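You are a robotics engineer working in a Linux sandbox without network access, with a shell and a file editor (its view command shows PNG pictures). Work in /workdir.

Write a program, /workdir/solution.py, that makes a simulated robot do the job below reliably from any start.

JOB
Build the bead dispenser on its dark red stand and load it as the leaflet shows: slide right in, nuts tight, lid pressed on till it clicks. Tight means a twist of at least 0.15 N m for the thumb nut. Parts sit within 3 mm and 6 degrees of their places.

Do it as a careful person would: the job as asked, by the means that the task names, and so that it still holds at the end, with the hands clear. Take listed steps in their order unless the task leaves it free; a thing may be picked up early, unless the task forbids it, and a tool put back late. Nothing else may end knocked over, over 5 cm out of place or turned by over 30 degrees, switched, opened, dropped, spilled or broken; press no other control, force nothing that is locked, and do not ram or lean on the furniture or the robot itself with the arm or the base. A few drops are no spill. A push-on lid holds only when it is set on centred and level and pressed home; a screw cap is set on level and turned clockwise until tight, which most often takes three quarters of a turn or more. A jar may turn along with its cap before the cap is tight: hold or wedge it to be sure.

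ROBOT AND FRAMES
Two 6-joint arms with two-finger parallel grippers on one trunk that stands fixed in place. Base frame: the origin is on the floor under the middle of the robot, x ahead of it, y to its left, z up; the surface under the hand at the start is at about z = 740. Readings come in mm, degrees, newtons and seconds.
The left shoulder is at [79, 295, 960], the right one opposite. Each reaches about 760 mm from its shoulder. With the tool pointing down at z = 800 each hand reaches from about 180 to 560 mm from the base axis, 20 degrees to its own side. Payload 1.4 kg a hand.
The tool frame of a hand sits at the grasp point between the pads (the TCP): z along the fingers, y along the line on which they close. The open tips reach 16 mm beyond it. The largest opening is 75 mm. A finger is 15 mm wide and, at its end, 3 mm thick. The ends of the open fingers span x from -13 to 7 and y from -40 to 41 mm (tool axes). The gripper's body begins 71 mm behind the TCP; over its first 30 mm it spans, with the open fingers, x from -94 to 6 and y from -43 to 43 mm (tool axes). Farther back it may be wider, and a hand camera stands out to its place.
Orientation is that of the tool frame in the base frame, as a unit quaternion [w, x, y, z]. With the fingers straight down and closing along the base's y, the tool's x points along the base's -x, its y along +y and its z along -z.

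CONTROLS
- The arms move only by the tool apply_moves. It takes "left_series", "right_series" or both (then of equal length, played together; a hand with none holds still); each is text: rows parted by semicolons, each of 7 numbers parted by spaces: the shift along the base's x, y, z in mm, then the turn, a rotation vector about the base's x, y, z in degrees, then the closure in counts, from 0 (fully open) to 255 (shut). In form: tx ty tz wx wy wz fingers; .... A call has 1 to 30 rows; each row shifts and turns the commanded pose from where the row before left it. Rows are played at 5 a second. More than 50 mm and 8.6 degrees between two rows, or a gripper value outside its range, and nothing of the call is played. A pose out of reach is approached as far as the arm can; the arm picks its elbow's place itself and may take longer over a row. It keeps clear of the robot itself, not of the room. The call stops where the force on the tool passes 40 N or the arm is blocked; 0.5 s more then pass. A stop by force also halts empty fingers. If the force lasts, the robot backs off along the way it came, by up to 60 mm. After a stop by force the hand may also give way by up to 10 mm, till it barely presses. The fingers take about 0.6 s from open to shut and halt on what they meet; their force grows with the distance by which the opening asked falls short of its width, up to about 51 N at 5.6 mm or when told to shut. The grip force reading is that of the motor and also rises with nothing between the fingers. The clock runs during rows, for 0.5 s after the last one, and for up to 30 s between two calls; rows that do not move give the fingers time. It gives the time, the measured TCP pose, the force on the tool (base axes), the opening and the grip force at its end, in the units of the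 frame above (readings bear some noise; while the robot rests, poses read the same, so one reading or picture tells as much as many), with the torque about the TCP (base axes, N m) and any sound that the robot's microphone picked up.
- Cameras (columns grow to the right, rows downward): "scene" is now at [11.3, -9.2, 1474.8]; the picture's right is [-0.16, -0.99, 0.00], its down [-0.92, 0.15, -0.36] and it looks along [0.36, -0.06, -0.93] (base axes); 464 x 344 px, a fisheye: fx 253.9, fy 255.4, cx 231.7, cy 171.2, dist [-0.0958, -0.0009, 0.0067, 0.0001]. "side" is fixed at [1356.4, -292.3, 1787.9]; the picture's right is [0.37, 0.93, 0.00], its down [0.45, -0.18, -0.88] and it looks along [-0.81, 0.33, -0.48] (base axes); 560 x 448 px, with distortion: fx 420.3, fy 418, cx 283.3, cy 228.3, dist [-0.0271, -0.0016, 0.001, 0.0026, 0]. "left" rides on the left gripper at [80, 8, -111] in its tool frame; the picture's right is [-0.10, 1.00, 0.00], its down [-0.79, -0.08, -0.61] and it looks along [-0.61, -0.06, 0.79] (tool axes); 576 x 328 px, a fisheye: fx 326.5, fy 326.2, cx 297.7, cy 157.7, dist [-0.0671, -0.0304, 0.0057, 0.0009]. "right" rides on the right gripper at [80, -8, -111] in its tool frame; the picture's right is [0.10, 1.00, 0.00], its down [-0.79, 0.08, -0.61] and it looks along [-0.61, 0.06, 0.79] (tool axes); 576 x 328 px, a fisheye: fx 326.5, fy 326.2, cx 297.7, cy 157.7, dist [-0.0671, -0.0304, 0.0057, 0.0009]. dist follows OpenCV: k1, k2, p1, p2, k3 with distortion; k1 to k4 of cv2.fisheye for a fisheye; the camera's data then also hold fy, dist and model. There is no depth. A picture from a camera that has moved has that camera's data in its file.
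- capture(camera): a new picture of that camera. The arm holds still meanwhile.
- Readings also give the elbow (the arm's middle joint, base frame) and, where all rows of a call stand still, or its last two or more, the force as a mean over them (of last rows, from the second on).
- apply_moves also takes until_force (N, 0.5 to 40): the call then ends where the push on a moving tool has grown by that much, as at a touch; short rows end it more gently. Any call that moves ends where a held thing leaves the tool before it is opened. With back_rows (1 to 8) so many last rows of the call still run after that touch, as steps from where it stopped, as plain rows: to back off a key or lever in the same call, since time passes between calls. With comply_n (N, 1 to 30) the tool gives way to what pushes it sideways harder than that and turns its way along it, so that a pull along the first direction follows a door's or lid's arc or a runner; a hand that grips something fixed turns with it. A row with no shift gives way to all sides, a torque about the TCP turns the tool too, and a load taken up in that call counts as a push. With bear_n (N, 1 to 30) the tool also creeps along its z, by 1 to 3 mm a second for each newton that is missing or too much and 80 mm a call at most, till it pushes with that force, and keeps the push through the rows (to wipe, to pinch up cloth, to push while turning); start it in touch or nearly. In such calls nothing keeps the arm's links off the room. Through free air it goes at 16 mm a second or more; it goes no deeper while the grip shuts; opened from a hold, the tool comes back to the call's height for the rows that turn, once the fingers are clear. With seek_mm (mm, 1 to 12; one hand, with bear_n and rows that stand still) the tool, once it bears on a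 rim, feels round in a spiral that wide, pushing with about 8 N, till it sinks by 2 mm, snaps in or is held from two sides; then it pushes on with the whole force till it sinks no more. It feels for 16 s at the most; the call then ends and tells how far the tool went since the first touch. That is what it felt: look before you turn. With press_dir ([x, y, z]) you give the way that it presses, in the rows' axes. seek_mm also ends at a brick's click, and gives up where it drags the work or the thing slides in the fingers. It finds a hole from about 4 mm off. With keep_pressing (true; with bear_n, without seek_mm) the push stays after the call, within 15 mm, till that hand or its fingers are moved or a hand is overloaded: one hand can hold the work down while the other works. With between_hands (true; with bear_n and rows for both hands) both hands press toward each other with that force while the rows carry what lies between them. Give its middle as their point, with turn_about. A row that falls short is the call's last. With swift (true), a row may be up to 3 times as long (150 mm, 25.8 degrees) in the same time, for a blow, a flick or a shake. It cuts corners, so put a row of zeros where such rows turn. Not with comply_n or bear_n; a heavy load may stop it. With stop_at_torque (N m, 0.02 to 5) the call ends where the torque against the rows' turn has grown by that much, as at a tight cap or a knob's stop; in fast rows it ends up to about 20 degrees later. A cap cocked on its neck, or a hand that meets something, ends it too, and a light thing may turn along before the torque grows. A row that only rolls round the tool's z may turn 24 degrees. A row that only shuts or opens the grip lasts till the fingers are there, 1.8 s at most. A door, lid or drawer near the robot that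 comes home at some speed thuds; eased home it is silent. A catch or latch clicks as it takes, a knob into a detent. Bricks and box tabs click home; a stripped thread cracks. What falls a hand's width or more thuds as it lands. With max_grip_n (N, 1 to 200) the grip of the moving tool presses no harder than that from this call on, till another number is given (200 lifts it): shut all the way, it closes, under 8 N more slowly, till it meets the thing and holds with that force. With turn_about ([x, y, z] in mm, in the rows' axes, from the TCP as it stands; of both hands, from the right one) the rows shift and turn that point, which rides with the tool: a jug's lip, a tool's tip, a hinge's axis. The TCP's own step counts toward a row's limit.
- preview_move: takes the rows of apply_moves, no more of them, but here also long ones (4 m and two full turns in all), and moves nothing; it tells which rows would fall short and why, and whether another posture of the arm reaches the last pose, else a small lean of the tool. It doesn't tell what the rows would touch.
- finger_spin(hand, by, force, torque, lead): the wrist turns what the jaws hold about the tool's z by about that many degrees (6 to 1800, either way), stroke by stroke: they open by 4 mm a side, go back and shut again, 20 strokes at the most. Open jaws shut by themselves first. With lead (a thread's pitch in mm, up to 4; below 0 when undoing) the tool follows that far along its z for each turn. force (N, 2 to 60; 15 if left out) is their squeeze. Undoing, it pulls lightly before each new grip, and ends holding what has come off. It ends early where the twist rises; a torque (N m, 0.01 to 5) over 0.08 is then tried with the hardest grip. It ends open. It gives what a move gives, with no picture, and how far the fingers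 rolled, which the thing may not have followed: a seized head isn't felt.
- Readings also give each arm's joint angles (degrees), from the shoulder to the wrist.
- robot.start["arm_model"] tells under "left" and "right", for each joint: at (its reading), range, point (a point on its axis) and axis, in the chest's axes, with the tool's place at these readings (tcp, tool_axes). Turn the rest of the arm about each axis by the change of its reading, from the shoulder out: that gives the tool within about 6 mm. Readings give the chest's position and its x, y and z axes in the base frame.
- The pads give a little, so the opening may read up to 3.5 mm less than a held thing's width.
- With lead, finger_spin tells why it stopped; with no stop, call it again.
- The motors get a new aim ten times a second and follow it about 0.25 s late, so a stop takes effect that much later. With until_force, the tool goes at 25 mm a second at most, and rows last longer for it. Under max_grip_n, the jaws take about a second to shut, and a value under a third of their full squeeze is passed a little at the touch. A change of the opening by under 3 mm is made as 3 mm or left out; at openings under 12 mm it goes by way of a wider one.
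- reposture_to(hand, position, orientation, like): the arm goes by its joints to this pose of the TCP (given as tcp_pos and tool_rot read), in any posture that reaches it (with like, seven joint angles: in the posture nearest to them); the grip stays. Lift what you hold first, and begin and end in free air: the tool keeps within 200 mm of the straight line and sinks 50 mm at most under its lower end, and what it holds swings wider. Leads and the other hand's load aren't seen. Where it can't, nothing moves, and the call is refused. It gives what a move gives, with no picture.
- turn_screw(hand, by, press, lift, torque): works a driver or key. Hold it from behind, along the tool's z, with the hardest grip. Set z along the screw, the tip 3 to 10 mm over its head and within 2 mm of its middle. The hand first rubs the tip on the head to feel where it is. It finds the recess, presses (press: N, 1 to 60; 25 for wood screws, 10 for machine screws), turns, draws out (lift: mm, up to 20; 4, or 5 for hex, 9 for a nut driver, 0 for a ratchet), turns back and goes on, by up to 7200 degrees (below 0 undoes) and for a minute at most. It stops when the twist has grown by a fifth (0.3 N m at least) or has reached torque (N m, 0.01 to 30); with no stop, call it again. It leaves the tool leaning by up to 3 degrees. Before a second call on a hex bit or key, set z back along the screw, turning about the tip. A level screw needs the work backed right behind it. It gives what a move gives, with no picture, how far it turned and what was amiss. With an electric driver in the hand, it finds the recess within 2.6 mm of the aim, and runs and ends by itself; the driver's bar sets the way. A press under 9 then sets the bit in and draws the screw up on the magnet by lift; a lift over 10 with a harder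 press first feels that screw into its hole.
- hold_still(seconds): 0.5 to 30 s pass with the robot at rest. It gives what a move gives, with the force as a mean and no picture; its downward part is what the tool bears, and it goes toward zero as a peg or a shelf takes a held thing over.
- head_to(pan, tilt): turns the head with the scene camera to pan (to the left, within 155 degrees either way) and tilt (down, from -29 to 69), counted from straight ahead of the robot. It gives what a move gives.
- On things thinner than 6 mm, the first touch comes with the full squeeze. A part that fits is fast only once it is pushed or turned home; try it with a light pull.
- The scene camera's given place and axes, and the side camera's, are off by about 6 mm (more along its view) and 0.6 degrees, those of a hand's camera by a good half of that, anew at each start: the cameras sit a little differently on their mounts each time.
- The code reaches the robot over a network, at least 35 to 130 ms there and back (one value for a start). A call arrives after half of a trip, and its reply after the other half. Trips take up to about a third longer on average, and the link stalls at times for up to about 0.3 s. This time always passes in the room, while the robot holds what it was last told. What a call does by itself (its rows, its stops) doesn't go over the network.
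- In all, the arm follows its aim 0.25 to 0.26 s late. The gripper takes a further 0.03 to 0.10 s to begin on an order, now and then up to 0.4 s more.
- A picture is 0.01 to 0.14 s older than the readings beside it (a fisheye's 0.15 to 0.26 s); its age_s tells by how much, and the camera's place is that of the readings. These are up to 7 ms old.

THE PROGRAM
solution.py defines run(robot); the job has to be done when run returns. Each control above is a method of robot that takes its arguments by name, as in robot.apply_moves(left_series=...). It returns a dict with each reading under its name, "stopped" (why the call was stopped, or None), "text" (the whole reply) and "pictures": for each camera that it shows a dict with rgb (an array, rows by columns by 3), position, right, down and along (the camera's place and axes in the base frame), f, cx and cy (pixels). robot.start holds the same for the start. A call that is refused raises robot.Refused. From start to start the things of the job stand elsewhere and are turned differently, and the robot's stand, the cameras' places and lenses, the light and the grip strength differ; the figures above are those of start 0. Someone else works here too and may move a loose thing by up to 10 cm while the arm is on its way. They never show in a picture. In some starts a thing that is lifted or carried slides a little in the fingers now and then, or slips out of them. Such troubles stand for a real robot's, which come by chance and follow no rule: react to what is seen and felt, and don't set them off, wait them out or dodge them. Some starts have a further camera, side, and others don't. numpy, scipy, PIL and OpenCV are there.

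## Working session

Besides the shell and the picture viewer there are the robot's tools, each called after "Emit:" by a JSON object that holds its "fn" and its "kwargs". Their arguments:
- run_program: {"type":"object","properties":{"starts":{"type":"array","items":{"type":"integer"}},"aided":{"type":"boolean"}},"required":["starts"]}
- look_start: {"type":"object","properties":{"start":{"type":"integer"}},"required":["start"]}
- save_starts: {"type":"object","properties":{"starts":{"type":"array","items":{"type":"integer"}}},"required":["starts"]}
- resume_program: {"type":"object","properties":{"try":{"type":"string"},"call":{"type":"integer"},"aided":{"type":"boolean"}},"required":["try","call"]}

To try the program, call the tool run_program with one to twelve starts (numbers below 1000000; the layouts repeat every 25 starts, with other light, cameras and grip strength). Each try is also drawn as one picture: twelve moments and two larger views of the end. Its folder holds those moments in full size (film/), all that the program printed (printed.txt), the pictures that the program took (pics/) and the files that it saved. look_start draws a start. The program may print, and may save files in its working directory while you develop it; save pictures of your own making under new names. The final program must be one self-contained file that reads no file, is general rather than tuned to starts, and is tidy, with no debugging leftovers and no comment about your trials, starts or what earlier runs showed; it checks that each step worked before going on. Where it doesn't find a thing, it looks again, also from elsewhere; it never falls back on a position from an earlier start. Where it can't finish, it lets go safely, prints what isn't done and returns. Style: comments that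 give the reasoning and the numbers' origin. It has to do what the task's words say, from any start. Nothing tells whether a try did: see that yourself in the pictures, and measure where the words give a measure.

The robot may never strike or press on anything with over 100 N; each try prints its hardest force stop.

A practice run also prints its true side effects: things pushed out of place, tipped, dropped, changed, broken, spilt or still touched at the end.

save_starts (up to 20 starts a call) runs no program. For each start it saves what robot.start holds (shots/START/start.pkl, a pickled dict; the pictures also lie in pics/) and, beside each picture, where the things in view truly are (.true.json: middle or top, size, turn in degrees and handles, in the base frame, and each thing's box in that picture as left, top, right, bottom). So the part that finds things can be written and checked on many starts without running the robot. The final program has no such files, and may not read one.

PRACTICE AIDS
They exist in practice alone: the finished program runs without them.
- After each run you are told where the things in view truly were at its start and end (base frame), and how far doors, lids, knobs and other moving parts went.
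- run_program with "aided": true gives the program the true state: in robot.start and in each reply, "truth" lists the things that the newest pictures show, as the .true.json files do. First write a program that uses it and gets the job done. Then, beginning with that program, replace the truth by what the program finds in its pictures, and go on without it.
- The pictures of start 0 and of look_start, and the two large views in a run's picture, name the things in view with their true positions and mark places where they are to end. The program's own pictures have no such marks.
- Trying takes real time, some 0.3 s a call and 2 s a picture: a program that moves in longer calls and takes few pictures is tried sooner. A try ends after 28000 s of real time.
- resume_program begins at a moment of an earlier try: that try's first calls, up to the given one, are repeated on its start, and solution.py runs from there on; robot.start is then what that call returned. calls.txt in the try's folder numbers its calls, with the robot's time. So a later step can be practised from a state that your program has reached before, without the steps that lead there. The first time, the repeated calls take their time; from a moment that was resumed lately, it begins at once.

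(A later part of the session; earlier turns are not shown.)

```bash
cd /workdir && cat src/c_vision.py src/d_arm.py
```

```text
# -------------------------------------------------------------------- vision

def first_hits(rays, solids, colours):
    """Colour and distance of what each unit ray from the origin meets first."""
    slope = (rays @ solids[:, :, :3].reshape(-1, 3).T).reshape(len(rays), *solids.shape[:2])
    slope[np.abs(slope) < 1e-9] = 1e-9
    t = -solids[:, :, 3] / slope
    enter = np.where(slope < 0, t, 0).max(2)
    distance = np.where(enter < np.where(slope > 0, t, np.inf).min(2), enter, np.inf)
    nearest = distance.min(1)
    return np.where(np.isfinite(nearest), colours[distance.argmin(1)], NOTHING), nearest


def sample(image, uv, how=cv2.INTER_LINEAR):
    uv = uv.astype(np.float32)
    return cv2.remap(image, uv[..., 0], uv[..., 1], how, borderMode=cv2.BORDER_REPLICATE)


class Lens:
    """The fisheye model of the head and hand cameras, in camera axes."""

    def __init__(self, picture):
        self.f = np.array([picture["f"], picture.get("fy", picture["f"])])
        self.centre = np.array([picture["cx"], picture["cy"]])
        self.k = np.r_[np.asarray(picture.get("dist", [0] * 4), float)[3::-1], 1.0]
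        self.size = np.array(picture["rgb"].shape[1::-1])

    def project(self, points):
        r = np.maximum(norm(points[..., :2]), 1e-9)
        angle = np.minimum(np.arctan2(r, points[..., 2]), 1.25)
        scale = angle * np.polyval(self.k, angle ** 2) / r
        return self.centre + self.f * points[..., :2] * scale[..., None]

    def rays(self, uv):
        xy = (uv - self.centre) / self.f
        angle = d = np.maximum(norm(xy), 1e-9)
        for _ in range(10):
            angle = np.minimum(d / np.polyval(self.k, angle ** 2), 1.3)
        return np.concatenate([xy * (np.sin(angle) / d)[..., None], np.cos(angle)[..., None]], -1)

    def shows(self, points, border=4):
        # Beyond 58 degrees off the axis the lens is dark and smeared.
        uv = self.project(points)
        return (((uv > border) & (uv < self.size - 1 - border)).all(-1)
                & (points[..., 2] > np.cos(np.radians(58)) * norm(points)))


def camera_pose(picture):
    u, _, v = np.linalg.svd(np.array([picture["right"], picture["down"], picture["along"]]).T)
    return pose(picture["position"], u @ v)


class Fit:
    """A fitted pose, the share of the outline that was found, and its covariance."""

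    def __init__(self, T, score=0.0, count=0, cov=None):
        self.T, self.score, self.count, self.cov = T, score, count, cov


class View:
    """One picture, with its camera's pose and the solids that block its sight."""

    # Brightness, red against green and blue against yellow. Colour counts for
    # more than brightness, so that shadows make weaker edges than things do.
    MIX = np.array([[0.33, 0.33, 0.33], [0.9, -0.9, 0], [-0.45, -0.45, 0.9]], np.float32)

    def __init__(self, picture, T, hand=None, opening=0.0):
        self.lens, self.T, self.hand, self.opening = Lens(picture), T, hand, opening
        self.rgb = cv2.GaussianBlur(picture["rgb"].astype(np.float32) / 255, (0, 0), 0.6)
        self.mixed = self.rgb @ self.MIX.T
        hue, saturation, value = cv2.split(cv2.cvtColor(self.rgb, cv2.COLOR_RGB2HSV))
        self.vivid = saturation * value / (value + 0.04)

        def tint(middle, half, pale, full):
            return ramp(np.abs(wrap(hue - middle)), half + 10, half) * ramp(self.vivid, pale, full)

        # How much each pixel looks like each colour. Hues hold under any light;
        # glare only makes things paler. White and clear things have no map.
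        self.looks = np.zeros((HAND + 1,) + hue.shape, np.float32)
        self.looks[RED] = tint(351, 13, 0.2, 0.42)
        self.looks[WOOD] = self.looks[BRASS] = tint(38, 16, 0.12, 0.32)
        self.looks[PURPLE] = tint(278, 24, 0.08, 0.26)
        self.looks[GREEN] = tint(140, 28, 0.2, 0.42)
        self.looks[DARK] = -np.log(self.mixed[..., 0] + 0.05) / 0.8

    def move_to(self, T):
        """Takes T as the camera's pose; the hand goes along."""
        if self.hand is not None:
            self.hand = T @ inv(self.T) @ self.hand
        self.T = T

    def blockers(self, others=()):
        """Solids in camera axes: the hand's own and those of (shape, pose) pairs."""
        found = [np.zeros((0, FACETS + 2, 4))]
        if self.hand is not None:
            found.append(hand_solids(self.opening) @ inv(self.hand) @ self.T)
        for shape, T in others:
            found.append(shape.seen_from((inv(T) @ self.T)[:3, 3])[1] @ inv(T) @ self.T)
        return np.concatenate(found)

    def scene(self, shape, T, blockers):
        """A shape's edges (own frame) and all solids (camera axes) with colours."""
        local = inv(T) @ self.T
        edges, solids, colours = shape.seen_from(local[:3, 3])
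        return edges, np.concatenate([solids @ local, blockers]), np.r_[colours, [HAND] * len(blockers)].astype(int)

    def in_picture(self, edges, T):
        """Pixels and pixel normals of edge samples."""
        local = inv(self.T) @ T
        uv = self.lens.project(apply(local, edges[:, :3]))
        along = self.lens.project(apply(local, edges[:, :3] + 0.5 * edges[:, 3:6])) - uv
        return uv, along[:, ::-1] * [1, -1] / (norm(along)[:, None] + 1e-9)

    def visible_edges(self, shape, T, blockers):
        """The edge samples in sight, and the colours due on their two sides."""
        edges, solids, colours = self.scene(shape, T, blockers)
        points = apply(inv(self.T) @ T, edges[:, :3])
        keep = self.lens.shows(points)
        edges, points = edges[keep], points[keep]
        uv, normal = self.in_picture(edges, T)
        rays = self.lens.rays(np.concatenate([uv - 0.9 * normal, uv + 0.9 * normal]))
        sides, distance = (a.reshape(2, -1) for a in first_hits(rays, solids, colours))
        # In sight means that on one side at least nothing lies in front of it.
        keep = (distance.max(0) > norm(points) - 2.5) & (sides != HAND).all(0)
        keep &= (sides[0] != sides[1]) | (edges[:, 6] > 0)
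        return edges[keep], sides[:, keep]

    def find_edges(self, uv, normal, sides, spread):
        """Offset along its normal, in pixels, of the likeliest edge; and its weight."""
        reach = np.ceil(2.5 * spread + 3)
        steps = np.arange(-reach, reach + 0.1, 0.5)
        grid = uv[:, None] + steps[:, None] * normal[:, None]
        along = 1.2 * (normal[:, ::-1] * [1, -1])[:, None]
        profile = sum(sample(self.mixed, grid + k * along, cv2.INTER_CUBIC) for k in (-1, 0, 1)) / 3
        strength = norm(profile[:, 6:-2] - profile[:, 2:-6])
        strength /= 0.7 * profile[..., 0].mean(1, keepdims=True) + 0.15
        # An edge is likelier where the expected colours lie on the expected sides.
        agree = np.zeros_like(strength)
        for colour in set(sides.ravel()) - {NOTHING, WHITE, CLEAR}:
            look = sample(self.looks[colour], grid)
            sign = (sides[1] == colour).astype(float) - (sides[0] == colour)
            agree += sign[:, None] * (look[:, 8:] - look[:, :-8])
        plain = (sides[0] == sides[1]) | np.isin(sides, (WHITE, CLEAR, BRASS)).any(0)
        agree = np.clip(2 * agree + np.where(plain, 0.7, 0.25)[:, None], 0, 1)
        steps, inner = steps[5:-5], strength[:, 1:-1]
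        peak = (inner >= strength[:, :-2]) & (inner > strength[:, 2:])
        merit = peak * ramp(inner, 0.02, 0.4) ** 0.5 * agree[:, 1:-1] * np.exp(-0.5 * (steps / spread) ** 2)
        i, j = np.arange(len(uv)), merit.argmax(1)
        a, b, c = strength[i, j], strength[i, j + 1], strength[i, j + 2]
        weight = ramp(b, 0.03, 0.12) * agree[i, j + 1] * (merit[i, j] > 0)
        offset = steps[j] + 0.25 * (a - c) / np.minimum(a - 2 * b + c, -1e-6)
        return np.where(weight > 0, offset, 0), weight

    def fit(self, shape, T0, doubt, others=(), spread=4.0, centre=None):
        """Fits a shape's outline, starting at the pose T0.

        `doubt` gives the standard deviations of T0 along and about the base
        axes (turning about `centre`), `spread` the likely error in pixels.
        """
        centre = T0[:3, 3] if centre is None else centre
        blockers, prior = self.blockers(others), np.diag(1 / np.square(doubt))
        x, T = np.zeros(6), T0
        spreads = [s for s in (16, 11, 8, 5.5, 4, 3, 2) if s <= spread] + [1.5, 1.2, 1.0]
        for k, s in enumerate(spreads):
            if k % 3 == 0 or k == len(spreads) - 1:
                edges, sides = self.visible_edges(shape, T, blockers)
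            if len(edges) < 8:
                return Fit(T0)
            uv, normal = self.in_picture(edges, T)
            offset, weight = self.find_edges(uv, normal, sides, s)
            points, to_camera = apply(T, edges[:, :3]), inv(self.T)
            moves = [np.broadcast_to(a, points.shape) for a in np.eye(3)]
            moves += [np.cross(np.radians(a), points - centre - x[:3]) for a in np.eye(3)]
            J = np.stack([((self.lens.project(apply(to_camera, points + 0.01 * m)) - uv) * normal).sum(1)
                          for m in moves], 1) / 0.01
            step = np.zeros(6)
            for k in range(5):
                # Cauchy weights let stray edges fade; a sample is good to about s pixels.
                w = weight / (1 + ((offset - J @ step) / ((0.5 if k else 2) * s)) ** 2) / s ** 2
                H = J.T @ (J * w[:, None]) + prior
                step = np.linalg.solve(H, J.T @ (w * offset) - prior @ x)
            x = x + step
            T = twist(x, centre) @ T0
        score = (weight * (np.abs(offset - J @ step) < 0.9)).mean()
        return Fit(T, score, len(edges), np.linalg.inv(H))

    def fit_around(self, shape, T0, doubt, shifts, others=(), spread=4.0, centre=None):
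        """The best of the fits that start `shifts` mm to either side across the line of sight."""
        best = Fit(T0)
        for a, b in sorted(itertools.product(shifts, shifts), key=norm):
            start = shifted(T0, self.T[:3, :2] @ [a, b])
            found = self.fit(shape, start, doubt, others, spread, centre)
            if found.score * found.count ** 0.5 > 1.03 * best.score * best.count ** 0.5:
                best = found
            if best.score > 0.8:
                break
        return best

    def colour_match(self, shape, T, colour, others=()):
        """How much the shape's visible area looks like `colour`, how much the band
        around it does, and which share of the area is in sight."""
        edges, solids, colours = self.scene(shape, T, self.blockers(others))
        points = apply(inv(self.T) @ T, edges[:, :3])
        uv = self.lens.project(points)
        low, high = uv.min(0), uv.max(0)
        pad = 0.12 * (high - low).max() + 2
        grid = np.stack(np.meshgrid(*np.linspace(low - pad, high + pad, 26).T), -1)
        rays = self.lens.rays(grid.reshape(-1, 2))
        own = colours != HAND
        whole = first_hits(rays, solids[own], colours[own])[0]
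        seen = np.where(self.lens.shows(rays, 1), first_hits(rays, solids, colours)[0], HAND)
        look = sample(self.looks[colour], grid).ravel()
        inside, outside = seen == colour, seen == NOTHING
        return (look[inside].sum() / max(inside.sum(), 1), look[outside].sum() / max(outside.sum(), 1),
                inside.sum() / max((whole == colour).sum(), 1))

    def sees(self, points, others=()):
        points = apply(inv(self.T), points)
        blockers = self.blockers(others)
        free = self.lens.shows(points)
        if len(blockers):
            hit = first_hits(points / norm(points)[:, None], blockers, np.full(len(blockers), HAND))[1]
            free &= hit > norm(points) - 2
        return free

    def on_level(self, uv, z):
        """Where the pixels' rays meet the level z."""
        rays = self.lens.rays(np.asarray(uv, float)) @ self.T[:3, :3].T
        return self.T[:3, 3] + rays * ((z - self.T[2, 3]) / np.minimum(rays[..., 2:], -1e-3))


# ---------------------------------------------------------------------- arms

class Stuck(Exception):
    """A step can't be finished."""


def between(side, A, B, step, straight=True):
    """Hand poses from A (left out) to B, on a straight line or by the joints.

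    They lie at most `step` mm apart, and turn by a degree per 4.5 mm of that.
    """
    d, qa, qb = difference(B, A), joints(side, A), joints(side, B)
    n = 1
    while True:
        shares = np.arange(1, n + 1) / n
        poses = [nudged(A, d * t) if straight else forward(side, qa + (qb - qa) * t) for t in shares]
        steps = np.array([difference(b, a) for a, b in zip([A] + poses, poses)])
        excess = max(norm(steps[:, :3]).max() / step, norm(steps[:, 3:]).max() / min(8, step / 4.5))
        if excess <= 1:
            return poses
        n = max(n + 1, int(n * excess))


def closure_for(opening):
    return int(round(np.clip(255 * (1 - opening / 75), 0, 255)))


class Arm:
    """One arm: what it was told, what it reads and where the hand truly is.

    The true hand follows from the readings by six joint offsets and a shift of
    the arm's base, which are fitted to sightings of the stand, and by the play
    in the first joint. That leaves about 1 mm; the last picture corrects it.
    """

    # Spread of the offsets (degrees) and of the shift (mm), and the play to either side.
    SPREAD, PLAY = np.array([1.2, 0.6, 0.6, 2, 2, 3, 16, 14, 4]), 0.12

    def __init__(self, robot, side):
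        self.robot, self.side = robot, side
        self.errors, self.sightings = np.zeros(9), []
        self.slop, self.swing = 0.0, None   # the first joint's place in its play, and its reading
        self.take(robot.start)
        self.aim, self.closure = self.read, 0
        self.bias = np.zeros(6)             # added to commands, against friction and sag
        self.local = np.eye(4)              # the last picture's correction
        self.anchored = False               # whether that comes from the stand
        self.nominal = inv(self.read) @ camera_pose(robot.start["pictures"][side])
        self.mount = self.nominal           # the camera's true pose in the hand frame
        self.held, self.grasp = None, None  # the part in hand, and its pose there

    def take(self, reply, passed=()):
        """Notes a reply's readings; the hand got there through the poses `passed`."""
        w, x, y, z = reply[self.side + "_tool_rot"]
        R = Rotation.from_quat([x, y, z, w]).as_matrix()
        self.read = pose(reply[self.side + "_tcp_pos"], R) @ PINCH
        self.opening = reply[self.side + "_opening"]
        self.reply = reply
        for swing in joints(self.side, np.array([*passed, self.read]))[:, 0]:
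            if self.swing is not None:
                self.slop = np.clip(self.slop - 0.5 * (swing - self.swing), -self.PLAY, self.PLAY)
            self.swing = swing

    def angles(self):
        return joints(self.side, self.read) + [self.slop, 0, 0, 0, 0, 0]

    def model(self, q, errors=None):
        errors = self.errors if errors is None else errors
        return shifted(forward(self.side, q + errors[:6]), errors[6:])

    @property
    def hand(self):
        return self.local @ self.model(self.angles())

    def learn(self, q, hand, fit):
        """Adds a sighting: at the joint angles q, `fit` to the stand put the hand here."""
        # Each counts as good to 1 mm and 0.25 degrees at best, taken at the stand.
        weight = np.linalg.cholesky(np.linalg.inv(fit.cov + np.diag([1, 1, 1, 0.06, 0.06, 0.06]))).T
        self.sightings.append((q, inv(hand) @ fit.T, fit.T, weight))

        def misfits(errors):
            found = [w @ difference(self.model(q, errors) @ seen, stand) for q, seen, stand, w in self.sightings]
            return np.concatenate([errors / self.SPREAD] + [e / (1 + e @ e / 16) ** 0.25 for e in found])

        self.errors = least_squares(misfits, self.errors, max_nfev=4).x

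    def seen_at(self, hand):
        """Takes the hand's true pose from a picture; a held part goes along."""
        self.local = hand @ inv(self.model(self.angles()))
        if self.held:
            self.held.T = hand @ self.grasp

    def unbiased(self, T):
        """The reading at which the true hand is at T."""
        T = shifted(inv(self.local) @ T, -self.errors[6:])
        return forward(self.side, joints(self.side, T) - self.errors[:6])

    def play(self, aims, **options):
        """Plays one row per commanded pose. Returns why it was stopped, or None."""
        for first in range(0, len(aims), 30):
            rows, part = [], aims[first:first + 30]
            for aim in part:
                step = difference(aim @ inv(PINCH), self.aim @ inv(PINCH))
                rows.append(" ".join(f"{v:.3f}" for v in step) + f" {self.closure}")
                self.aim = aim
            reply = self.robot.apply_moves(**{self.side + "_series": "; ".join(rows)}, **options)
            self.take(reply, [T for T in part if not reply["stopped"] and norm(T[:3, 3] - self.aim[:3, 3]) > 8])
            if reply["stopped"] or "bear_n" in options:
                # After a stop, or after pressing, the command is where the hand has got to.
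                self.aim = self.read
            if reply["stopped"]:
                return reply["stopped"]
        return None

    def go(self, *poses, step=12.0, **options):
        """Moves the true hand through poses on straight lines."""
        aims = [self.aim]
        for T in poses:
            aims += between(self.side, aims[-1], nudged(self.unbiased(T), self.bias), step)
        return self.play(aims[1:], **options)

    def settle(self, T, within=0.6, lever=0.0, tries=6):
        """Corrects until the readings put the hand at T, or gives up. `lever` is
        how far from the hand, in mm, a turn about the vertical still matters.

        Friction scatters each stop by about 0.5 mm (1 mm in height), so only a
        part of each error is fed back.
        """
        for _ in range(tries):
            error = difference(T, self.hand)
            if np.hypot(norm(error[:2]), lever * np.radians(error[5])) < within and abs(error[2]) < 2 * within:
                return True
            self.bias = np.clip(self.bias + 0.6 * error, -6, 6)
            self.go(T)
        return False

    def jaws(self, opening, **options):
        """Sets the opening and waits for the fingers."""
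        self.closure = closure_for(opening)
        return self.play([self.aim] * 2, **options)

    def picture(self):
        """A view from the hand, placed where the hand is thought to be."""
        # A picture is up to 0.26 s old, so the hand rests a little longer first.
        time.sleep(0.25)
        picture = self.robot.capture(camera=self.side)["pictures"][self.side]
        self.read = camera_pose(picture) @ inv(self.nominal)
        return View(picture, self.hand @ self.mount, self.hand, self.opening)
```

```bash
cd /workdir && cat src/e_plan.py src/f_cell.py src/h_handle.py
```

```text
# ------------------------------------------------------------------ planning
# Obstacles are upright prisms with rounded corners that stand on the table:
# rows of x, y, yaw, half length, half width, corner radius and top. The hand
# is a set of balls: rows of x, y, z and radius in the hand frame.

def prism(T, x=0.0, y=0.0, half=(0.0, 0.0), corner=0.0, top=0.0):
    p = apply(T, [x, y, top])
    return [p[0], p[1], yaw_of(T), *half, corner, p[2]]


def hand_balls(side, opening):
    # Fingers: x and z from the TCP, and half the thickness there.
    finger = np.array([(5, 12.5, 2), (0, 14, 2), (4, 0, 3), (-10, 0, 3), (3, -11, 4), (-19, -11, 4),
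                       (1, -22, 6), (-14, -22, 6), (-28, -22, 6), (-3, -42, 10), (-26, -42, 10),
                       (-50, -44, 10), (-3, -62, 10), (-68, -54, 10), (-85, -60, 10)], float)
    balls = [(x, s * (opening / 2 + r), z, r) for x, z, r in finger for s in (1, -1)]
    balls += [(x, y, z, 10) for x in (-84, -57, -30, -4) for y in (-36, 0, 36) for z in (-80, -115)]
    # The camera, its stalk and the wrist get a few mm more than their size.
    balls += [(83, 8 * SIDE[side], -115, 22), (55, 0, -125, 18), (25, 0, -130, 18), (-44, 0, -166, 55)]
    return np.array(balls) - [0, 0, PINCH[2, 3], 0]


def gaps(points, prisms, table=True):
    """Distance of each point to the nearest prism or the table."""
    nearest = points[..., 2] - TABLE if table else np.full(points.shape[:-1], 999.0)
    for x, y, yaw, a, b, corner, top in prisms:
        c, s = np.cos(np.radians(yaw)), np.sin(np.radians(yaw))
        dx, dy = points[..., 0] - x, points[..., 1] - y
        u, v = np.abs(c * dx + s * dy) - a, np.abs(c * dy - s * dx) - b
        beside = np.hypot(np.maximum(u, 0), np.maximum(v, 0)) + np.minimum(np.maximum(u, v), 0) - corner
        above = points[..., 2] - top
        nearest = np.minimum(nearest, np.where((beside > 0) & (above > 0), np.hypot(beside, above),
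                                               np.maximum(beside, above)))
    return nearest


def clearance(hands, balls, prisms):
    """The least gap, for each hand pose, between its balls and the obstacles."""
    return (gaps(apply(hands, balls[:, :3]), prisms) - balls[:, 3]).min(-1)


def tip_depth(lean):
    """How far the fingertips reach below the pinch point."""
    c, s = np.cos(np.radians(lean)), np.sin(np.radians(lean))
    return np.maximum(8 * c, 6 * c + 7 * s)


def way_up(side, T, z):
    """Poses from T up to the height z, drawn in only as far as the reach demands."""
    inward = -upright([0, 0, 0], bearing(side, T[:3, 3]))[:3, 0]
    poses, pull = [T], 0.0
    for rise in np.arange(10, z - T[2, 3] + 10, 10):
        pulls = pull + np.arange(0, 12, 2)
        options = pose(T[:3, 3] + rise * UP + np.outer(pulls, inward), T[:3, :3])
        k = np.argmax(np.minimum(slack(side, options), 3))
        poses.append(options[k])
        pull = pulls[k]
    return poses


def route(side, start, goal, balls, prisms):
    """The lowest way that keeps clear, as closely spaced poses; else the clearest."""
    best, ends = None, np.array([start, goal])
    at_ends = np.minimum(clearance(ends, balls, prisms), 25) - 3
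    for z in TABLE + np.array([0, 70, 110, 150, 190, 230, 280]):
        up, down = way_up(side, start, z), way_up(side, goal, z)
        path = np.array(up + between(side, up[-1], down[-1], 12, straight=False) + down[-2::-1])
        # 25 mm allow for lag and cut corners; near the ends less has to do.
        away = norm(path[:, None, :3, 3] - ends[:, :3, 3])
        need = np.minimum((at_ends + 0.25 * away).min(1), 25)
        spare = np.minimum(clearance(path, balls, prisms) - need, 10 * slack(side, path)).min()
        if spare >= 0:
            return path
        if best is None or spare > best[0]:
            best = spare, path
    return best[1]


# Every part is gripped on something round, so the hand may come from any side.
# Per kind: where that lies along the part's x, its width, and the height on the
# part that the fingertips have to stay above.
GRIPS = {"slide": (56.5, 15.8, 21.4), "cover": (0, 35.0, 6.0), "nut": (0, 22.0, 1.0),
         "cup": (0, 44.0, 4.5), "tube": (0, 40.0, 61.0), "bead": (0, 20.0, 1.5), "lid": (0, 41.6, 0.5)}
YAWS, LEANS = np.arange(0, 360, 5), np.arange(0, 51, 5)
HOVER = 40.0


def grip_pose(kind, T, yaw, lean):
    """The hand that grips a part at T; `yaw` counts from the part's own."""
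    x, _, floor = GRIPS[kind]
    height = floor + 1.5 + tip_depth(lean)
    return hand_at(apply(T, [x, 0, 0]) + np.multiply.outer(height, UP), yaw_of(T) + yaw, lean)


def grip_costs(side, kind, T, prisms, spare=6.0):
    """A cost for each of YAWS by LEANS; infinite where the hand can't get there.

    The jaws are open by `spare` mm a side. Little lean, room at the joints and
    room around the hand all count in a grip's favour.
    """
    yaw, lean = (a.ravel() for a in np.meshgrid(YAWS, LEANS, indexing="ij"))
    hands = grip_pose(kind, T, yaw, lean)
    room = np.minimum(slack(side, hands), slack(side, shifted(hands, HOVER * UP)))
    ok = room > 3.5
    near = [p for p in prisms if norm(p[:2] - T[:2, 3]) < 330]
    balls = hand_balls(side, GRIPS[kind][1] + 2 * spare)
    # The table is allowed for by the grip's height, so the fingertips don't count here.
    points = apply(hands[ok], balls[:, :3])
    gap = np.minimum(gaps(points, near, table=False) - balls[:, 3], np.where(balls[:, 2] < -30,
                     points[..., 2] - TABLE - balls[:, 3], 99)).min(-1)
    cost = np.full(len(yaw), np.inf)
    cost[ok] = np.where(gap > 0.5, lean[ok] / 10 + 3 * ramp(room[ok], 12, 3.5) + 4 * ramp(gap, 8, 0), np.inf)
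    return cost.reshape(len(YAWS), len(LEANS))


# ------------------------------------------------------------- the workplace

class Part:
    def __init__(self, kind, T):
        self.kind, self.shape, self.T, self.done = kind, SHAPES[kind], T, False

    def prisms(self):
        T = self.T
        if self.kind == "slide":
            return [prism(T, half=(67.4, 16.9), top=21.4), prism(T, 56.5, corner=8, top=37)]
        if self.kind == "cover":
            return [prism(T, half=(58, 40), top=6), prism(T, corner=17.5, top=20.7)]
        if self.kind == "rest":
            return [prism(T, half=(75, 25), top=13)]
        r, top = {"nut": (11, 14), "cup": (22, 18.6), "tube": (20, 82), "bead": (10, 20), "lid": (21, 13)}[self.kind]
        return [prism(T, corner=r, top=top)]

    def balls(self):
        """Balls, in the part's frame, that cover its underside."""
        if self.kind == "slide":
            return np.array([(x, y, 5, 5) for x in np.linspace(-64, 64, 7) for y in (-13, 13)])
        if self.kind == "cover":
            return np.array([(x, y, 3, 3) for x in np.linspace(-56, 56, 5) for y in (-38, 0, 38)])
        r = GRIPS[self.kind][1] / 2 - 4
        return np.c_[circle(r, 4, n=6)[:, :3], np.full(6, 4)]


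class Cell:
    """The two arms, the stand and the parts, as far as they are known."""

    def __init__(self, robot):
        self.robot = robot
        self.arms = {side: Arm(robot, side) for side in SIDE}
        self.stand, self.stand_shape = None, stand_shape()
        self.parts, self.clutter = [], []

    def on_stand(self, x, y, z, yaw=0.0):
        return self.stand @ upright([x, y, z], yaw)

    def obstacles(self, *but):
        S = self.stand
        found = [prism(S, half=(59.8, 39.8), top=BLOCK_TOP), prism(S, y=-29, half=(75, 78.8), top=BOARD_TOP),
                 prism(S, 34, -41.5, (13.5, 11.5), top=30), prism(S, *RING, corner=25, top=8)]
        found += [prism(S, x, y, corner=3, top=STUD_TOP) for x, y in STUDS]
        # The leaflets stand in a row behind the stand.
        found.append(prism(S, 150, 210, (300, 30), top=275))
        held = [arm.held for arm in self.arms.values()]
        for part in self.parts:
            if part not in but and part not in held:
                found += part.prisms()
        return found + self.clutter

    def others(self, *but):
        """Shapes and poses of all that may hide something from a camera."""
        return [(p.shape, p.T) for p in self.parts if p not in but and not p.done]

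    # ------------------------------------------------------------ moving about

    def balls(self, arm):
        """The hand, opened as it is or is about to be, and what it holds."""
        balls = hand_balls(arm.side, max(arm.opening, 75 * (1 - arm.closure / 255)))
        if arm.held:
            own = arm.held.balls()
            balls = np.vstack([balls, np.c_[apply(arm.grasp, own[:, :3]), own[:, 3]]])
        return balls

    def travel(self, arm, goal):
        """Takes the hand to a pose in free air, with the other arm out of the way."""
        for other in self.arms.values():
            if other is not arm:
                self.park(other)
        self.follow(arm, goal)

    def follow(self, arm, goal):
        start = arm.hand
        path = route(arm.side, start, goal, self.balls(arm), self.obstacles() if self.stand is not None else [])
        far = difference(goal, start)
        if norm(far[:3]) > 220 or norm(far[3:]) > 20:
            arm.local, arm.anchored = np.eye(4), False
        arm.bias = np.zeros(6)
        # Three of the path's steps to a row, but a gentle start and end.
        n = len(path)
        chosen = sorted({1, 2, *range(4, n - 3, 3), n - 3, n - 2, n - 1} & set(range(n)))
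        return arm.go(*path[chosen], step=40)

    def park(self, arm):
        s = SIDE[arm.side]
        place = shoulder(arm.side) + [130, 225 * s, 40]
        if norm(arm.hand[:3, 3] - place) > 30:
            self.follow(arm, hand_at(place, 60 * s, 0))

    # --------------------------------------------------------------- calibration

    def measure_mount(self, arm, views):
        """Places the camera in the hand by the outline of the fingers."""
        doubt, information, total = [4, 4, 4, 0.3, 0.3, 0.3], np.zeros((6, 6)), np.zeros(6)
        for view in views:
            view.T, view.hand = arm.nominal, None
            fit = view.fit_around(finger_shape(view.opening), np.eye(4), doubt, (-4, 0, 4), spread=8)
            if fit.score > 0.5:
                weight = np.linalg.inv(fit.cov)
                information += weight
                total += weight @ difference(fit.T, np.eye(4))
        if not information.any():
            return False
        arm.mount = inv(nudged(np.eye(4), np.linalg.solve(information, total))) @ arm.nominal
        return True

    def anchor(self, arm, view, q, learn=False):
        """Sets a view right by the stand, as far as that is in sight."""
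        shape, others, centre = self.stand_shape, self.others(), view.hand[:3, 3]
        if not arm.sightings:
            fit = view.fit_around(shape, self.stand, [12, 12, 8, 3, 3, 4], (-16, 0, 16), others, 11)
        elif arm.anchored:
            fit = view.fit(shape, self.stand, [1.2, 1.2, 1, 0.3, 0.3, 0.3], others, 4, centre)
        else:
            doubt = np.array([2, 2, 2, 0.6, 0.6, 0.6]) * (2 if len(arm.sightings) < 3 else 1)
            fit = view.fit(shape, self.stand, doubt, others, 8, centre)
        view.anchor = fit
        if fit.count < (12 if arm.anchored else 40) or fit.score < 0.55:
            return
        if learn and fit.count >= 40:
            fit = view.fit(shape, fit.T, [9, 9, 9, 4, 4, 4], others, 2)
        view.move_to(self.stand @ inv(fit.T) @ view.T)
        if learn and fit.count >= 40:
            arm.learn(q, view.hand, Fit(self.stand, cov=fit.cov))
        arm.anchored = True

    def look(self, arm, learn=False):
        """A view from the hand, as true as the stand in it can make it."""
        view = arm.picture()
        arm.seen_at(view.hand)
        self.anchor(arm, view, arm.angles(), learn)
        arm.seen_at(view.hand)
        return view

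    def viewpoint(self, arm, target, distance, elevation, turn=0.0):
        """A hand pose within reach whose camera looks at `target`, or None.

        The camera looks down by `elevation`, and `turn` degrees to the left of
        the way from the shoulder. The fingers hide the middle of the picture's
        far half, so the target is put 10 degrees to the near side of its axis.
        """
        yaw = bearing(arm.side, target) + turn
        T = hand_at([0, 0, 0], yaw, 90 - elevation - 37.7 + 10)
        sight = upright([0, 0, 0], yaw)[:3, :3] @ rot([0, elevation, 0]) @ [distance, 0, 0]
        T = shifted(T, target - sight - (T @ arm.mount)[:3, 3])
        free = clearance(T[None], hand_balls(arm.side, 75), self.obstacles())[0] > 30
        return T if free and slack(arm.side, T) > 4 else None

    def sight(self, arm, view, hand):
        """Anchors the arm on its way to the pose `hand`.

        A leaning hand's camera looks over the stand rather than at it. So it
        looks from a little farther back, but with the wrist already set.
        """
        offsets = np.array(list(itertools.product((0, -50, -100, -150), (0, -60, 60), (0, 40))), float)
        yaw = yaw_of(hand @ upright([0, 0, 0], 90)) + 90
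        options = pose(hand[:3, 3] + offsets @ rot(yaw * UP).T, hand[:3, :3])
        fine = (slack(arm.side, options) > 3) & (clearance(options, self.balls(arm), self.obstacles()) > 20)
        best = 0.0, hand
        for T, offset in zip(options[fine], offsets[fine]):
            view.hand, view.T, view.opening = T, T @ arm.mount, arm.opening
            others = [(arm.held.shape, T @ arm.grasp)] if arm.held else []
            merit = min(len(view.visible_edges(self.stand_shape, self.stand, view.blockers(others))[0]), 110)
            if merit - 0.2 * norm(offset) > best[0]:
                best = merit - 0.2 * norm(offset), T
        self.travel(arm, best[1])
        return self.look(arm, learn=True)

    def calibrate(self, arm):
        """Looks at the stand from three sides, each time with another opening."""
        target, views = apply(self.stand, [0, -15, 45]), []
        choices = [(280, 50), (320, 42), (380, 35), (450, 32), (530, 28), (620, 26)]
        for turn, opening in ((0, 75), (40, 50), (-40, 30)):
            spots = (self.viewpoint(arm, target, d, e, turn * share) for d, e in choices for share in (1, 0.6))
            spot = next((T for T in spots if T is not None), None)
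            if spot is not None:
                arm.closure = closure_for(opening)
                self.travel(arm, spot)
                views.append((arm.picture(), arm.angles()))
        self.measure_mount(arm, [view for view, _ in views])
        for view, q in views:
            view.hand, arm.anchored = arm.model(q), False
            view.T = view.hand @ arm.mount
            self.anchor(arm, view, q, learn=True)
        arm.local, arm.anchored = np.eye(4), False
        return bool(arm.sightings)

    def find_stand(self, view):
        """The best fit of the stand to any dark red patch of about its size."""
        _, _, stats, middles = cv2.connectedComponentsWithStats((view.looks[RED] > 0.5).astype(np.uint8))
        best = Fit(None)
        for stat, middle in zip(stats[1:], middles[1:]):
            p = view.on_level(middle, TABLE + 50)
            area = stat[4] * (norm(p - view.T[:3, 3]) / view.lens.f[0]) ** 2
            if 2500 < area < 25000 and norm(p[:2]) < 950 and p[0] > 100:
                for yaw in range(-180, 1, 20):
                    fit = view.fit(self.stand_shape, upright([p[0], p[1], TABLE], yaw), [20, 20, 3, 0.3, 0.3, 15])
                    if fit.count > 60 and fit.score > best.score:
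                        best = fit
        return best


# ---------------------------------------------------------- picking and placing

class Lost(Exception):
    """A part isn't where it was thought to be: moved, missed or dropped."""


ROUND = ("nut", "cup", "tube", "bead", "lid")


class Handler(Cell):

    def refit(self, arm, view, part, spread=8):
        """Fits a resting part anew. It stands upright at a known height, so what
        the fit finds in height and tilt is the hand's error and is put there."""
        turn = 0.01 if part.kind in ROUND else 5
        tilt = 0.2 if part.kind in ROUND else 0.6
        others = self.others(part) + [(self.stand_shape, self.stand)]
        fit = view.fit_around(part.shape, part.T, [5, 5, 1.5, tilt, tilt, turn], (-6, 0, 6), others, spread)
        if fit.score < 0.45 or fit.count < 15:
            return fit
        part.T = upright([*fit.T[:2, 3], part.T[2, 3]], yaw_of(fit.T))
        view.move_to(part.T @ inv(fit.T) @ view.T)
        arm.seen_at(view.hand)
        return fit

    def check_grasp(self, arm, view, doubt=1.0):
        """Fits the held part in the picture and updates its pose in the hand."""
        part = arm.held
        turn = 0.01 if part.kind in ROUND else 2
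        fit = view.fit(part.shape, part.T, np.array([1, 1, 1, 2, 2, turn]) * doubt,
                       [(self.stand_shape, self.stand)], 5.5, view.hand[:3, 3])
        if fit.score > 0.45 and fit.count >= 15:
            part.T, arm.grasp = fit.T, inv(view.hand) @ fit.T
        return fit

    def plan(self, part, goals, sides=tuple(SIDE)):
        """The cheapest way to take a part to one of the poses `goals` in one grip.

        Gives cost, arm, lean, the grip's yaw on the part and the part's pose at the end.
        """
        prisms, best = np.array(self.obstacles(part)), (np.inf,)
        for side in sides:
            take = grip_costs(side, part.kind, part.T, prisms)
            for goal in goals if np.isfinite(take).any() else ():
                put = grip_costs(side, part.kind, goal, prisms, spare=3)
                total = take + (put.min(0) if part.kind in ROUND else put)
                i, j = np.unravel_index(total.argmin(), total.shape)
                if part.kind in ROUND:
                    goal = goal @ upright([0, 0, 0], YAWS[put[:, j].argmin()] - YAWS[i])
                if total[i, j] < best[0]:
                    best = total[i, j], self.arms[side], LEANS[j], YAWS[i], goal
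        return best
```

```bash
cd /workdir && cat dev/wrap.py dev/common.py dev/e5.py dev/replay.py dev/tools.py build.sh; ls runs
```

```text
# ---- dev harness
import pickle, os, time, traceback
np.set_printoptions(precision=2,suppress=True,linewidth=170)
class Logged:
    def __init__(s,robot,replay=None):
        s._r=robot; s.Refused=robot.Refused; s.start=robot.start; s.log=[('start',{},s._pack(robot.start))]; s.truth=robot.start.get('truth')
    def _pack(s,r):
        r=dict(r)
        if 'pictures' in r:
            r['pictures']={k:dict(p,rgb=cv2.imencode('.png',p['rgb'])[1].tobytes()) for k,p in r['pictures'].items()}
        return r
    def __getattr__(s,name):
        def call(**kw):
            try: r=getattr(s._r,name)(**kw)
            except s.Refused as e:
                s.log.append((name,kw,('refused',str(e)))); print('REFUSED',name,e); raise
            s.log.append((name,kw,s._pack(r)))
            if 'truth' in r: s.truth=r['truth']
            return r
        return call
    def note(s,k,v): s.log.append(('note',k,v))
    def save(s): pickle.dump(s.log,open('log.pkl','wb'))

KIND={'dispenser slide':'slide','dispenser cover':'cover','dispenser tube':'tube','catch cup':'cup','gumball bead':'bead','thumb nut':'nut','dispenser lid':'lid','bead rest':'rest'}
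def truth_of(R,kind):
    return [(t['centre'],t['yaw'],t['tilt'],t['foot_top_z']) for t in R.truth if KIND.get(t['name'])==kind]
def add_truth(c,R):
    for t in R.truth:
        k=KIND.get(t['name'])
        if k and not any(p.kind==k and norm(p.T[:2,3]-t['centre'][:2])<12 for p in c.parts):
            c.parts.append(Part(k,upright([*t['centre'][:2],t['foot_top_z'][0]],t['yaw'])))
def show(arm,tag=''):
    r=arm.reply; s=arm.side
    print(f"  {tag} lag",difference(arm.aim,arm.read).round(1),'F',r[s+'_force'],'Tq',r[s+'_ft_torque'],'op',r[s+'_opening'],r[s+'_grip_force'],r['stopped'] or '',*[l for l in r['text'].split('\n') if not l.startswith(('left','right','chest','head','clock'))])
def setup(R):
    c=Handler(R); add_truth(c,R)
    for a in c.arms.values(): c.park(a)
    R.head_to(pan=0,tilt=55)
    p=R.capture(camera='scene')['pictures']['scene']; add_truth(c,R)
    f=c.find_stand(View(p,camera_pose(p))); c.stand=upright([*f.T[:2,3],TABLE],yaw_of(f.T)); print('stand',c.stand[:3,3],yaw_of(c.stand),f.score)
    for a in c.arms.values():
        print(a.side,c.calibrate(a),'mount',difference(a.mount,a.nominal),'off',a.errors); add_truth(c,R)
    return c
def pick(c,R,arm,part,yaw,lean,squeeze=99):
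    w=GRIPS[part.kind][1]; arm.closure=closure_for(w+14)
    for k in range(3):
        c.travel(arm,shifted(grip_pose(part.kind,part.T,yaw,lean),HOVER*UP))
        v=c.look(arm); T0=part.T; f=c.refit(arm,v,part); print('  refit',part.kind,round(f.score,2),f.count,difference(f.T,T0),'anchor',round(v.anchor.score,2),v.anchor.count,truth_of(R,part.kind))
        if f.score>.45: break
        t=min((t for t in truth_of(R,part.kind) if t[3][0]<770),key=lambda t:norm(t[0][:2]-part.T[:2,3])); part.T=upright([*t[0][:2],t[3][0]],t[1]-(0 if part.kind not in ROUND else t[1]-yaw_of(part.T))); print('  MOVED')
    g=shifted(grip_pose(part.kind,part.T,yaw,lean),12*UP); arm.go(g)
    v=c.look(arm); T0=part.T; f=c.refit(arm,v,part); print('  refit',round(f.score,2),f.count,difference(f.T,T0))
    g=grip_pose(part.kind,part.T,yaw,lean); arm.go(g)
    print('  settle',arm.settle(g,.8),difference(arm.hand,g))
    v=c.look(arm); T0=part.T; f=c.refit(arm,v,part,4); print('  refit',round(f.score,2),f.count,difference(f.T,T0),difference(arm.hand,g))
    arm.jaws(max(0,w-squeeze/9)); arm.play([arm.aim]); show(arm,'closed')
    arm.held=part; arm.grasp=inv(arm.hand)@part.T
    off=apply(arm.grasp,[GRIPS[part.kind][0],0,0])[1]; arm.grasp=shifted(arm.grasp,[0,-off,0]); print('  off',off)
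    arm.go(shifted(arm.hand,HOVER*UP)); show(arm,'lifted')
    v=c.look(arm); T0=part.T; f=c.check_grasp(arm,v,2); print('  inhand',round(f.score,2),f.count,difference(f.T,T0),truth_of(R,part.kind))
    return v
def bring(c,R,arm,v,G,entry):
    h=shifted(G,(entry+15)*UP)@inv(arm.grasp); v=c.sight(arm,v,h); print('  sight',round(v.anchor.score,2),v.anchor.count,difference(arm.hand,h)[:3],'local',difference(arm.hand,arm.model(arm.angles())))
    c.follow(arm,shifted(G,(entry+15)*UP)@inv(arm.grasp)); g=shifted(G,(entry+5)*UP)@inv(arm.grasp); arm.go(g); arm.settle(g,.8)
def seat(c,part,x,y,z,yaw=0):
    part.done=True; part.T=c.on_stand(x,y,z,yaw)
    if part.kind in ('slide','cover'): c.stand_shape=c.stand_shape.joined(part.shape,(x,y,z))
def line_up(c,R,arm,G,lever=0,n=3):
    for k in range(n):
        v=c.look(arm); T0=arm.held.T; f=c.check_grasp(arm,v); e=difference(arm.held.T,G)
        print('  line',round(v.anchor.score,2),v.anchor.count,difference(v.anchor.T,c.stand)[:3],'held',round(f.score,2),f.count,difference(f.T,T0),'err',e,[t for t in truth_of(R,arm.held.kind) if t[3][0]>742])
        if norm(e[:2])+lever*abs(np.radians(e[5]))<.6 and abs(e[2])<1.5: break
        g=G@inv(arm.grasp); arm.go(g); print('  settle',arm.settle(g,.5,lever))
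def lower(c,R,arm,G,zs,tag='down'):
    for z in zs:
        arm.go(shifted(G,z*UP)@inv(arm.grasp),step=6); print('  z',z,difference(arm.hand@arm.grasp,G).round(1),end=''); show(arm,tag)
def release(c,R,arm):
    part=arm.held; part.T=arm.hand@arm.grasp; arm.jaws(GRIPS[part.kind][1]+8); arm.held=None; show(arm,'open'); arm.bias*=0
    arm.go(shifted(arm.hand,HOVER*UP))
    v=c.look(arm); f=v.fit(part.shape,part.T,[3,3,3,3,3,3],[(c.stand_shape,c.stand)],8); L=inv(c.stand)@f.T
    print('  after',round(f.score,2),f.count,L[:3,3],rotvec(L[:3,:3]),truth_of(R,part.kind)); part.T=f.T
def wiggle(c,R,arm,G,z,amp=1.5,turn=1.):
    for k in range(2):
        poses=[nudged(shifted(G,z*UP),[amp*np.cos(a)*(k+1)*.7,amp*np.sin(a)*(k+1)*.7,0,0,0,turn*np.sin(a*1.7)])@inv(arm.grasp) for a in np.arange(0,13,1.)]
        arm.go(*poses,shifted(G,z*UP)@inv(arm.grasp),step=20); e=difference(arm.hand@arm.grasp,G); print('  wig',e,end=''); show(arm)
        if e[2]<z+3: break
def run(robot):
    import contextlib,sys
    R=Logged(robot)
    with open('out.txt','w') as f, contextlib.redirect_stdout(sys.stdout if type(robot).__name__=='Fake' else f):
        try: main(R)
        except Exception: traceback.print_exc(file=sys.stdout)
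    R.save()
def get(c,kind): return next(p for p in c.parts if p.kind==kind and not p.done)
def first_two(c,R):
    p=get(c,'slide'); cost,arm,lean,yaw,G=c.plan(p,[c.on_stand(22,0,CHANNEL_FLOOR)]); print('SLIDE',cost,arm.side,lean,yaw)
    v=pick(c,R,arm,p,yaw,lean); bring(c,R,arm,v,G,21.7)
    line_up(c,R,arm,shifted(G,26*UP),60,2)
    lower(c,R,arm,G,[17])
    if difference(arm.hand@arm.grasp,G)[2]>19.5: wiggle(c,R,arm,G,17)
    lower(c,R,arm,G,[1])
    lower(c,R,arm,c.on_stand(14,0,CHANNEL_FLOOR),[1]); lower(c,R,arm,c.on_stand(16,0,CHANNEL_FLOOR),[0]); release(c,R,arm); seat(c,p,17.2,0,60)
    p=get(c,'cover'); cost,arm,lean,yaw,G=c.plan(p,[c.on_stand(0,0,BLOCK_TOP,y) for y in (0,180)]); print('COVER',cost,arm.side,lean,yaw)
    v=pick(c,R,arm,p,yaw,lean); bring(c,R,arm,v,G,18.3)
    line_up(c,R,arm,shifted(G,22*UP),53,2)
    lower(c,R,arm,G,[13])
    if difference(arm.hand@arm.grasp,G)[2]>16: wiggle(c,R,arm,G,13)
    lower(c,R,arm,G,[-2]); release(c,R,arm); seat(c,p,0,0,BLOCK_TOP)
def main(R):
    c=setup(R); first_two(c,R)
    for stud in STUDS[:1]:
        G=c.on_stand(*stud,COVER_TOP)
        (cost,arm,lean,yaw,G),p=min(((c.plan(p,[G]),p) for p in c.parts if p.kind=='nut' and not p.done),key=lambda x:x[0][0]); print('NUT',cost,arm.side,lean,yaw)
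        v=pick(c,R,arm,p,yaw,lean); bring(c,R,arm,v,G,12.3); line_up(c,R,arm,shifted(G,16*UP),0,3)
        lower(c,R,arm,G,[12,10,8,6]); R.capture(camera=arm.side); print(truth_of(R,'nut'))
        wiggle(c,R,arm,G,7,1.5,0); R.capture(camera=arm.side); print(truth_of(R,'nut'))
        lower(c,R,arm,G,[4]); R.capture(camera=arm.side); print(truth_of(R,'nut'))
        ok=np.isfinite(grip_costs(arm.side,'nut',G,np.array(c.obstacles(p)),4)[:,list(LEANS).index(lean)]); print('free',[int(wrap(y-yaw)) for y in YAWS[ok]])
        lo=0
        while ok[((yaw+lo-5)%360)//5] and lo>-90: lo-=5
        hi=0
        while ok[((yaw+hi+5)%360)//5] and hi<lo+115: hi+=5
        H=G@inv(arm.grasp); at=lambda a,z: twist(np.array([0,0,z,0,0,a]),G[:3,3])@H
        a0=0; z=(arm.hand@arm.grasp)[2,3]-G[2,3]
        for k in range(9):
            for a1 in ((a0+lo)/2,lo):
                why=arm.go(*[at(a,z-3) for a in np.linspace(a0,a1,8)],step=30); a0=a1
                z=(arm.hand@arm.grasp)[2,3]-G[2,3]; print('  turn',k,a1,round(z,1),end=''); show(arm)
            if why or abs(arm.reply[arm.side+'_ft_torque'][2])>.4: break
            arm.go(at(lo,z)); arm.jaws(30); R.capture(camera=arm.side); print([t for t in truth_of(R,'nut') if t[3][0]>800])
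            arm.go(*[at(a,z+.5) for a in np.linspace(lo,hi,8)],step=36); a0=hi; arm.jaws(0)
        arm.jaws(30); arm.held=None; arm.go(shifted(arm.hand,30*UP)); R.capture(camera=arm.side); print([t for t in truth_of(R,'nut') if t[3][0]>800])
"""replay.py RUN [--src FILE] : re-runs a logged try offline; collects views with their fits in VIEWS."""
import sys,pickle,types,io,contextlib,os,numpy as np,cv2
np.set_printoptions(precision=2,suppress=True,linewidth=170)
def unpack(r):
    r=dict(r)
    if 'pictures' in r: r['pictures']={k:dict(p,rgb=cv2.imdecode(np.frombuffer(p['rgb'],np.uint8),1)) for k,p in r['pictures'].items()}
    return r
class End(BaseException): pass
class Fake:
    class Refused(Exception): pass
    def __init__(s,log): s.L=[e for e in log if e[0]!='note']; s.start=unpack(s.L[0][2]); s.i=0
    def __getattr__(s,name):
        def call(**kw):
            s.i+=1
            if s.i>=len(s.L): raise End('log ends')
            n,k,r=s.L[s.i]
            if n!=name: raise End(f'diverged at call {s.i}: {name} vs {n}')
            if isinstance(r,tuple): raise s.Refused(r[1])
            return unpack(r)
        return call
def replay(run,src=None,quiet=True,upto=None):
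    m=types.ModuleType('sol'); exec(compile(open(src or run+'/solution.py').read(),'sol','exec'),m.__dict__)
    fake=Fake(pickle.load(open(run+'/log.pkl','rb')))
    if upto: fake.L=fake.L[:upto+1]
    m.time=types.SimpleNamespace(sleep=lambda t:0,time=__import__('time').time,process_time=__import__('time').process_time)
    rec={}; init=m.View.__init__; fit=m.View.fit; cur=[None]
    def init2(s,picture,*a,**k): init(s,picture,*a,**k); s.call=fake.i; rec[fake.i]=dict(picture=picture,fits=[],T=s.T,hand=s.hand,opening=s.opening)
    def fit2(s,shape,T0,doubt,others=(),*a,**k):
        f=fit(s,shape,T0,doubt,others,*a,**k); rec[s.call]['fits'].append((shape,T0,f,list(others),s.T,s.hand)); return f
    m.View.__init__=init2; m.View.fit=fit2; cwd=os.getcwd(); os.chdir('/tmp')
    try:
        with contextlib.redirect_stdout(io.StringIO() if quiet else sys.stdout): m.run(fake)
    except End as e: print(e)
    os.chdir(cwd); m.View.__init__=init; m.View.fit=fit
    return m,rec,fake
def overlay(m,r,call,s=1.5,minscore=0.0):
    v=m.View(r['picture'],r['T'],r['hand'],r['opening']); im=cv2.resize(r['picture']['rgb'][...,::-1],None,fx=s,fy=s,interpolation=cv2.INTER_CUBIC).copy()
    last={}
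    for e in r['fits']:
        k=(id(e[0]),tuple(np.round(e[2].T[:2,3]/25))) if e[0].ball or len(e[0].solids)<4 else id(e[0])
        if k not in last or e[2].score*e[2].count**.5>=.95*last[k][2].score*last[k][2].count**.5: last[k]=e
    txt=str(call)
    for n,(shape,T0,f,others,T,hand) in enumerate(last.values()):
        if f.score<minscore: continue
        v.T,v.hand=T,hand; E,_=v.visible_edges(shape,f.T,v.blockers(others)); col=[(0,255,0),(255,255,0),(0,0,255),(255,0,255),(0,160,255)][n%5]
        if len(E):
            for u in v.in_picture(E,f.T)[0]: cv2.circle(im,tuple(np.round((u+.5)*s-.5).astype(int)),1,col,-1)
        txt+=f' | {f.score:.2f}/{f.count}'
    if r['hand'] is not None: im=cv2.rotate(im,cv2.ROTATE_180).copy()
    cv2.putText(im,txt,(3,14),0,.45,(0,0,0),3);cv2.putText(im,txt,(3,14),0,.45,(0,255,255),1); return im
def grid(ims,cols,out='/workdir/tmp/m.png'):
    h=max(i.shape[0] for i in ims);w=max(i.shape[1] for i in ims);rows=(len(ims)+cols-1)//cols
    M=np.zeros((rows*h,cols*w,3),np.uint8)
    for k,i in enumerate(ims): r,c=divmod(k,cols);M[r*h:r*h+i.shape[0],c*w:c*w+i.shape[1]]=i
    cv2.imwrite(out,M)
if __name__=='__main__':
    # replay.py run scale cols idx,idx,... (indices into the list of pictures; a:b ranges)
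    m,rec,f=replay(sys.argv[1]); calls=sorted(rec); print(calls); pick=[]
    for t in sys.argv[4].split(','):
        if ':' in t: a,b=t.split(':'); pick+=calls[int(a) if a else None:int(b) if b else None]
        elif t[0]=='c': pick.append(int(t[1:]))
        else: pick.append(calls[int(t)])
    grid([overlay(m,rec[c],c,float(sys.argv[2])) for c in pick],int(sys.argv[3]))
import sys,glob,json,pickle,os,time
import numpy as np, cv2
np.set_printoptions(precision=2,suppress=True,linewidth=170)
def load(extra=()):
    src=''.join(open(f).read() for f in sorted(glob.glob('/workdir/src/*.py')))
    open('/workdir/tmp/lib.py','w').write(src); sys.path.insert(0,'/workdir/tmp')
load()
from lib import *
def draw(v,shape,T,others=(),s=3,im=None,col=(0,255,0)):
    if im is None: im=cv2.resize((v.rgb[...,::-1]*255).astype(np.uint8),None,fx=s,fy=s,interpolation=cv2.INTER_CUBIC).copy()
    E,_=v.visible_edges(shape,T,v.blockers(others))
    if len(E):
        for u in v.in_picture(E,T)[0]: cv2.circle(im,tuple(np.round((u+.5)*s-.5).astype(int)),1 if s>1.5 else 0,col,-1)
    return im
def crop(v,im,p,s=3,w=200,h=150,flip=True):
    u=(v.lens.project(apply(inv(v.T),p))*s).astype(int);B=max(w,h)*2
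    im=cv2.copyMakeBorder(im,B,B,B,B,0);u=np.clip(u+B,[w,h],[im.shape[1]-w,im.shape[0]-h])
    o=im[u[1]-h:u[1]+h,u[0]-w:u[0]+w]
    return cv2.rotate(o,cv2.ROTATE_180).copy() if flip else o.copy()
def label(im,t): cv2.putText(im,t,(3,14),0,.45,(0,0,0),3);cv2.putText(im,t,(3,14),0,.45,(0,255,255),1);return im
def grid(ims,cols,out='/workdir/tmp/m.png'):
    h=max(i.shape[0] for i in ims);w=max(i.shape[1] for i in ims);rows=(len(ims)+cols-1)//cols
    M=np.zeros((rows*h,cols*w,3),np.uint8)
    for k,i in enumerate(ims): r,c=divmod(k,cols);M[r*h:r*h+i.shape[0],c*w:c*w+i.shape[1]]=i
    cv2.imwrite(out,M)
def read_pose(r,side):
    w,x,y,z=r[side+'_tool_rot'];return pose(r[side+'_tcp_pos'],Rotation.from_quat([x,y,z,w]).as_matrix())@PINCH
def truths(s):
    T={}
    for f in glob.glob(f'/workdir/shots/{s}/pics/*.true.json'):
        for t in json.load(open(f))['things']: T[(t['name'],tuple(t['centre']))]=t
    return list(T.values())
#!/bin/bash
# ./build.sh            -> final file;  ./build.sh dev/a.py dev/b.py -> with dev files appended
cd /workdir; cat src/*.py "$@" > solution.py; python3 -m py_compile solution.py && wc -l solution.py
002_start1
003_start1
004_start1
005_start1
006_start1
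006_start2
006_start3
007_start14
007_start17
007_start6
008_start14
008_start17
008_start5
008_start6
009_start13
009_start14
009_start17
```

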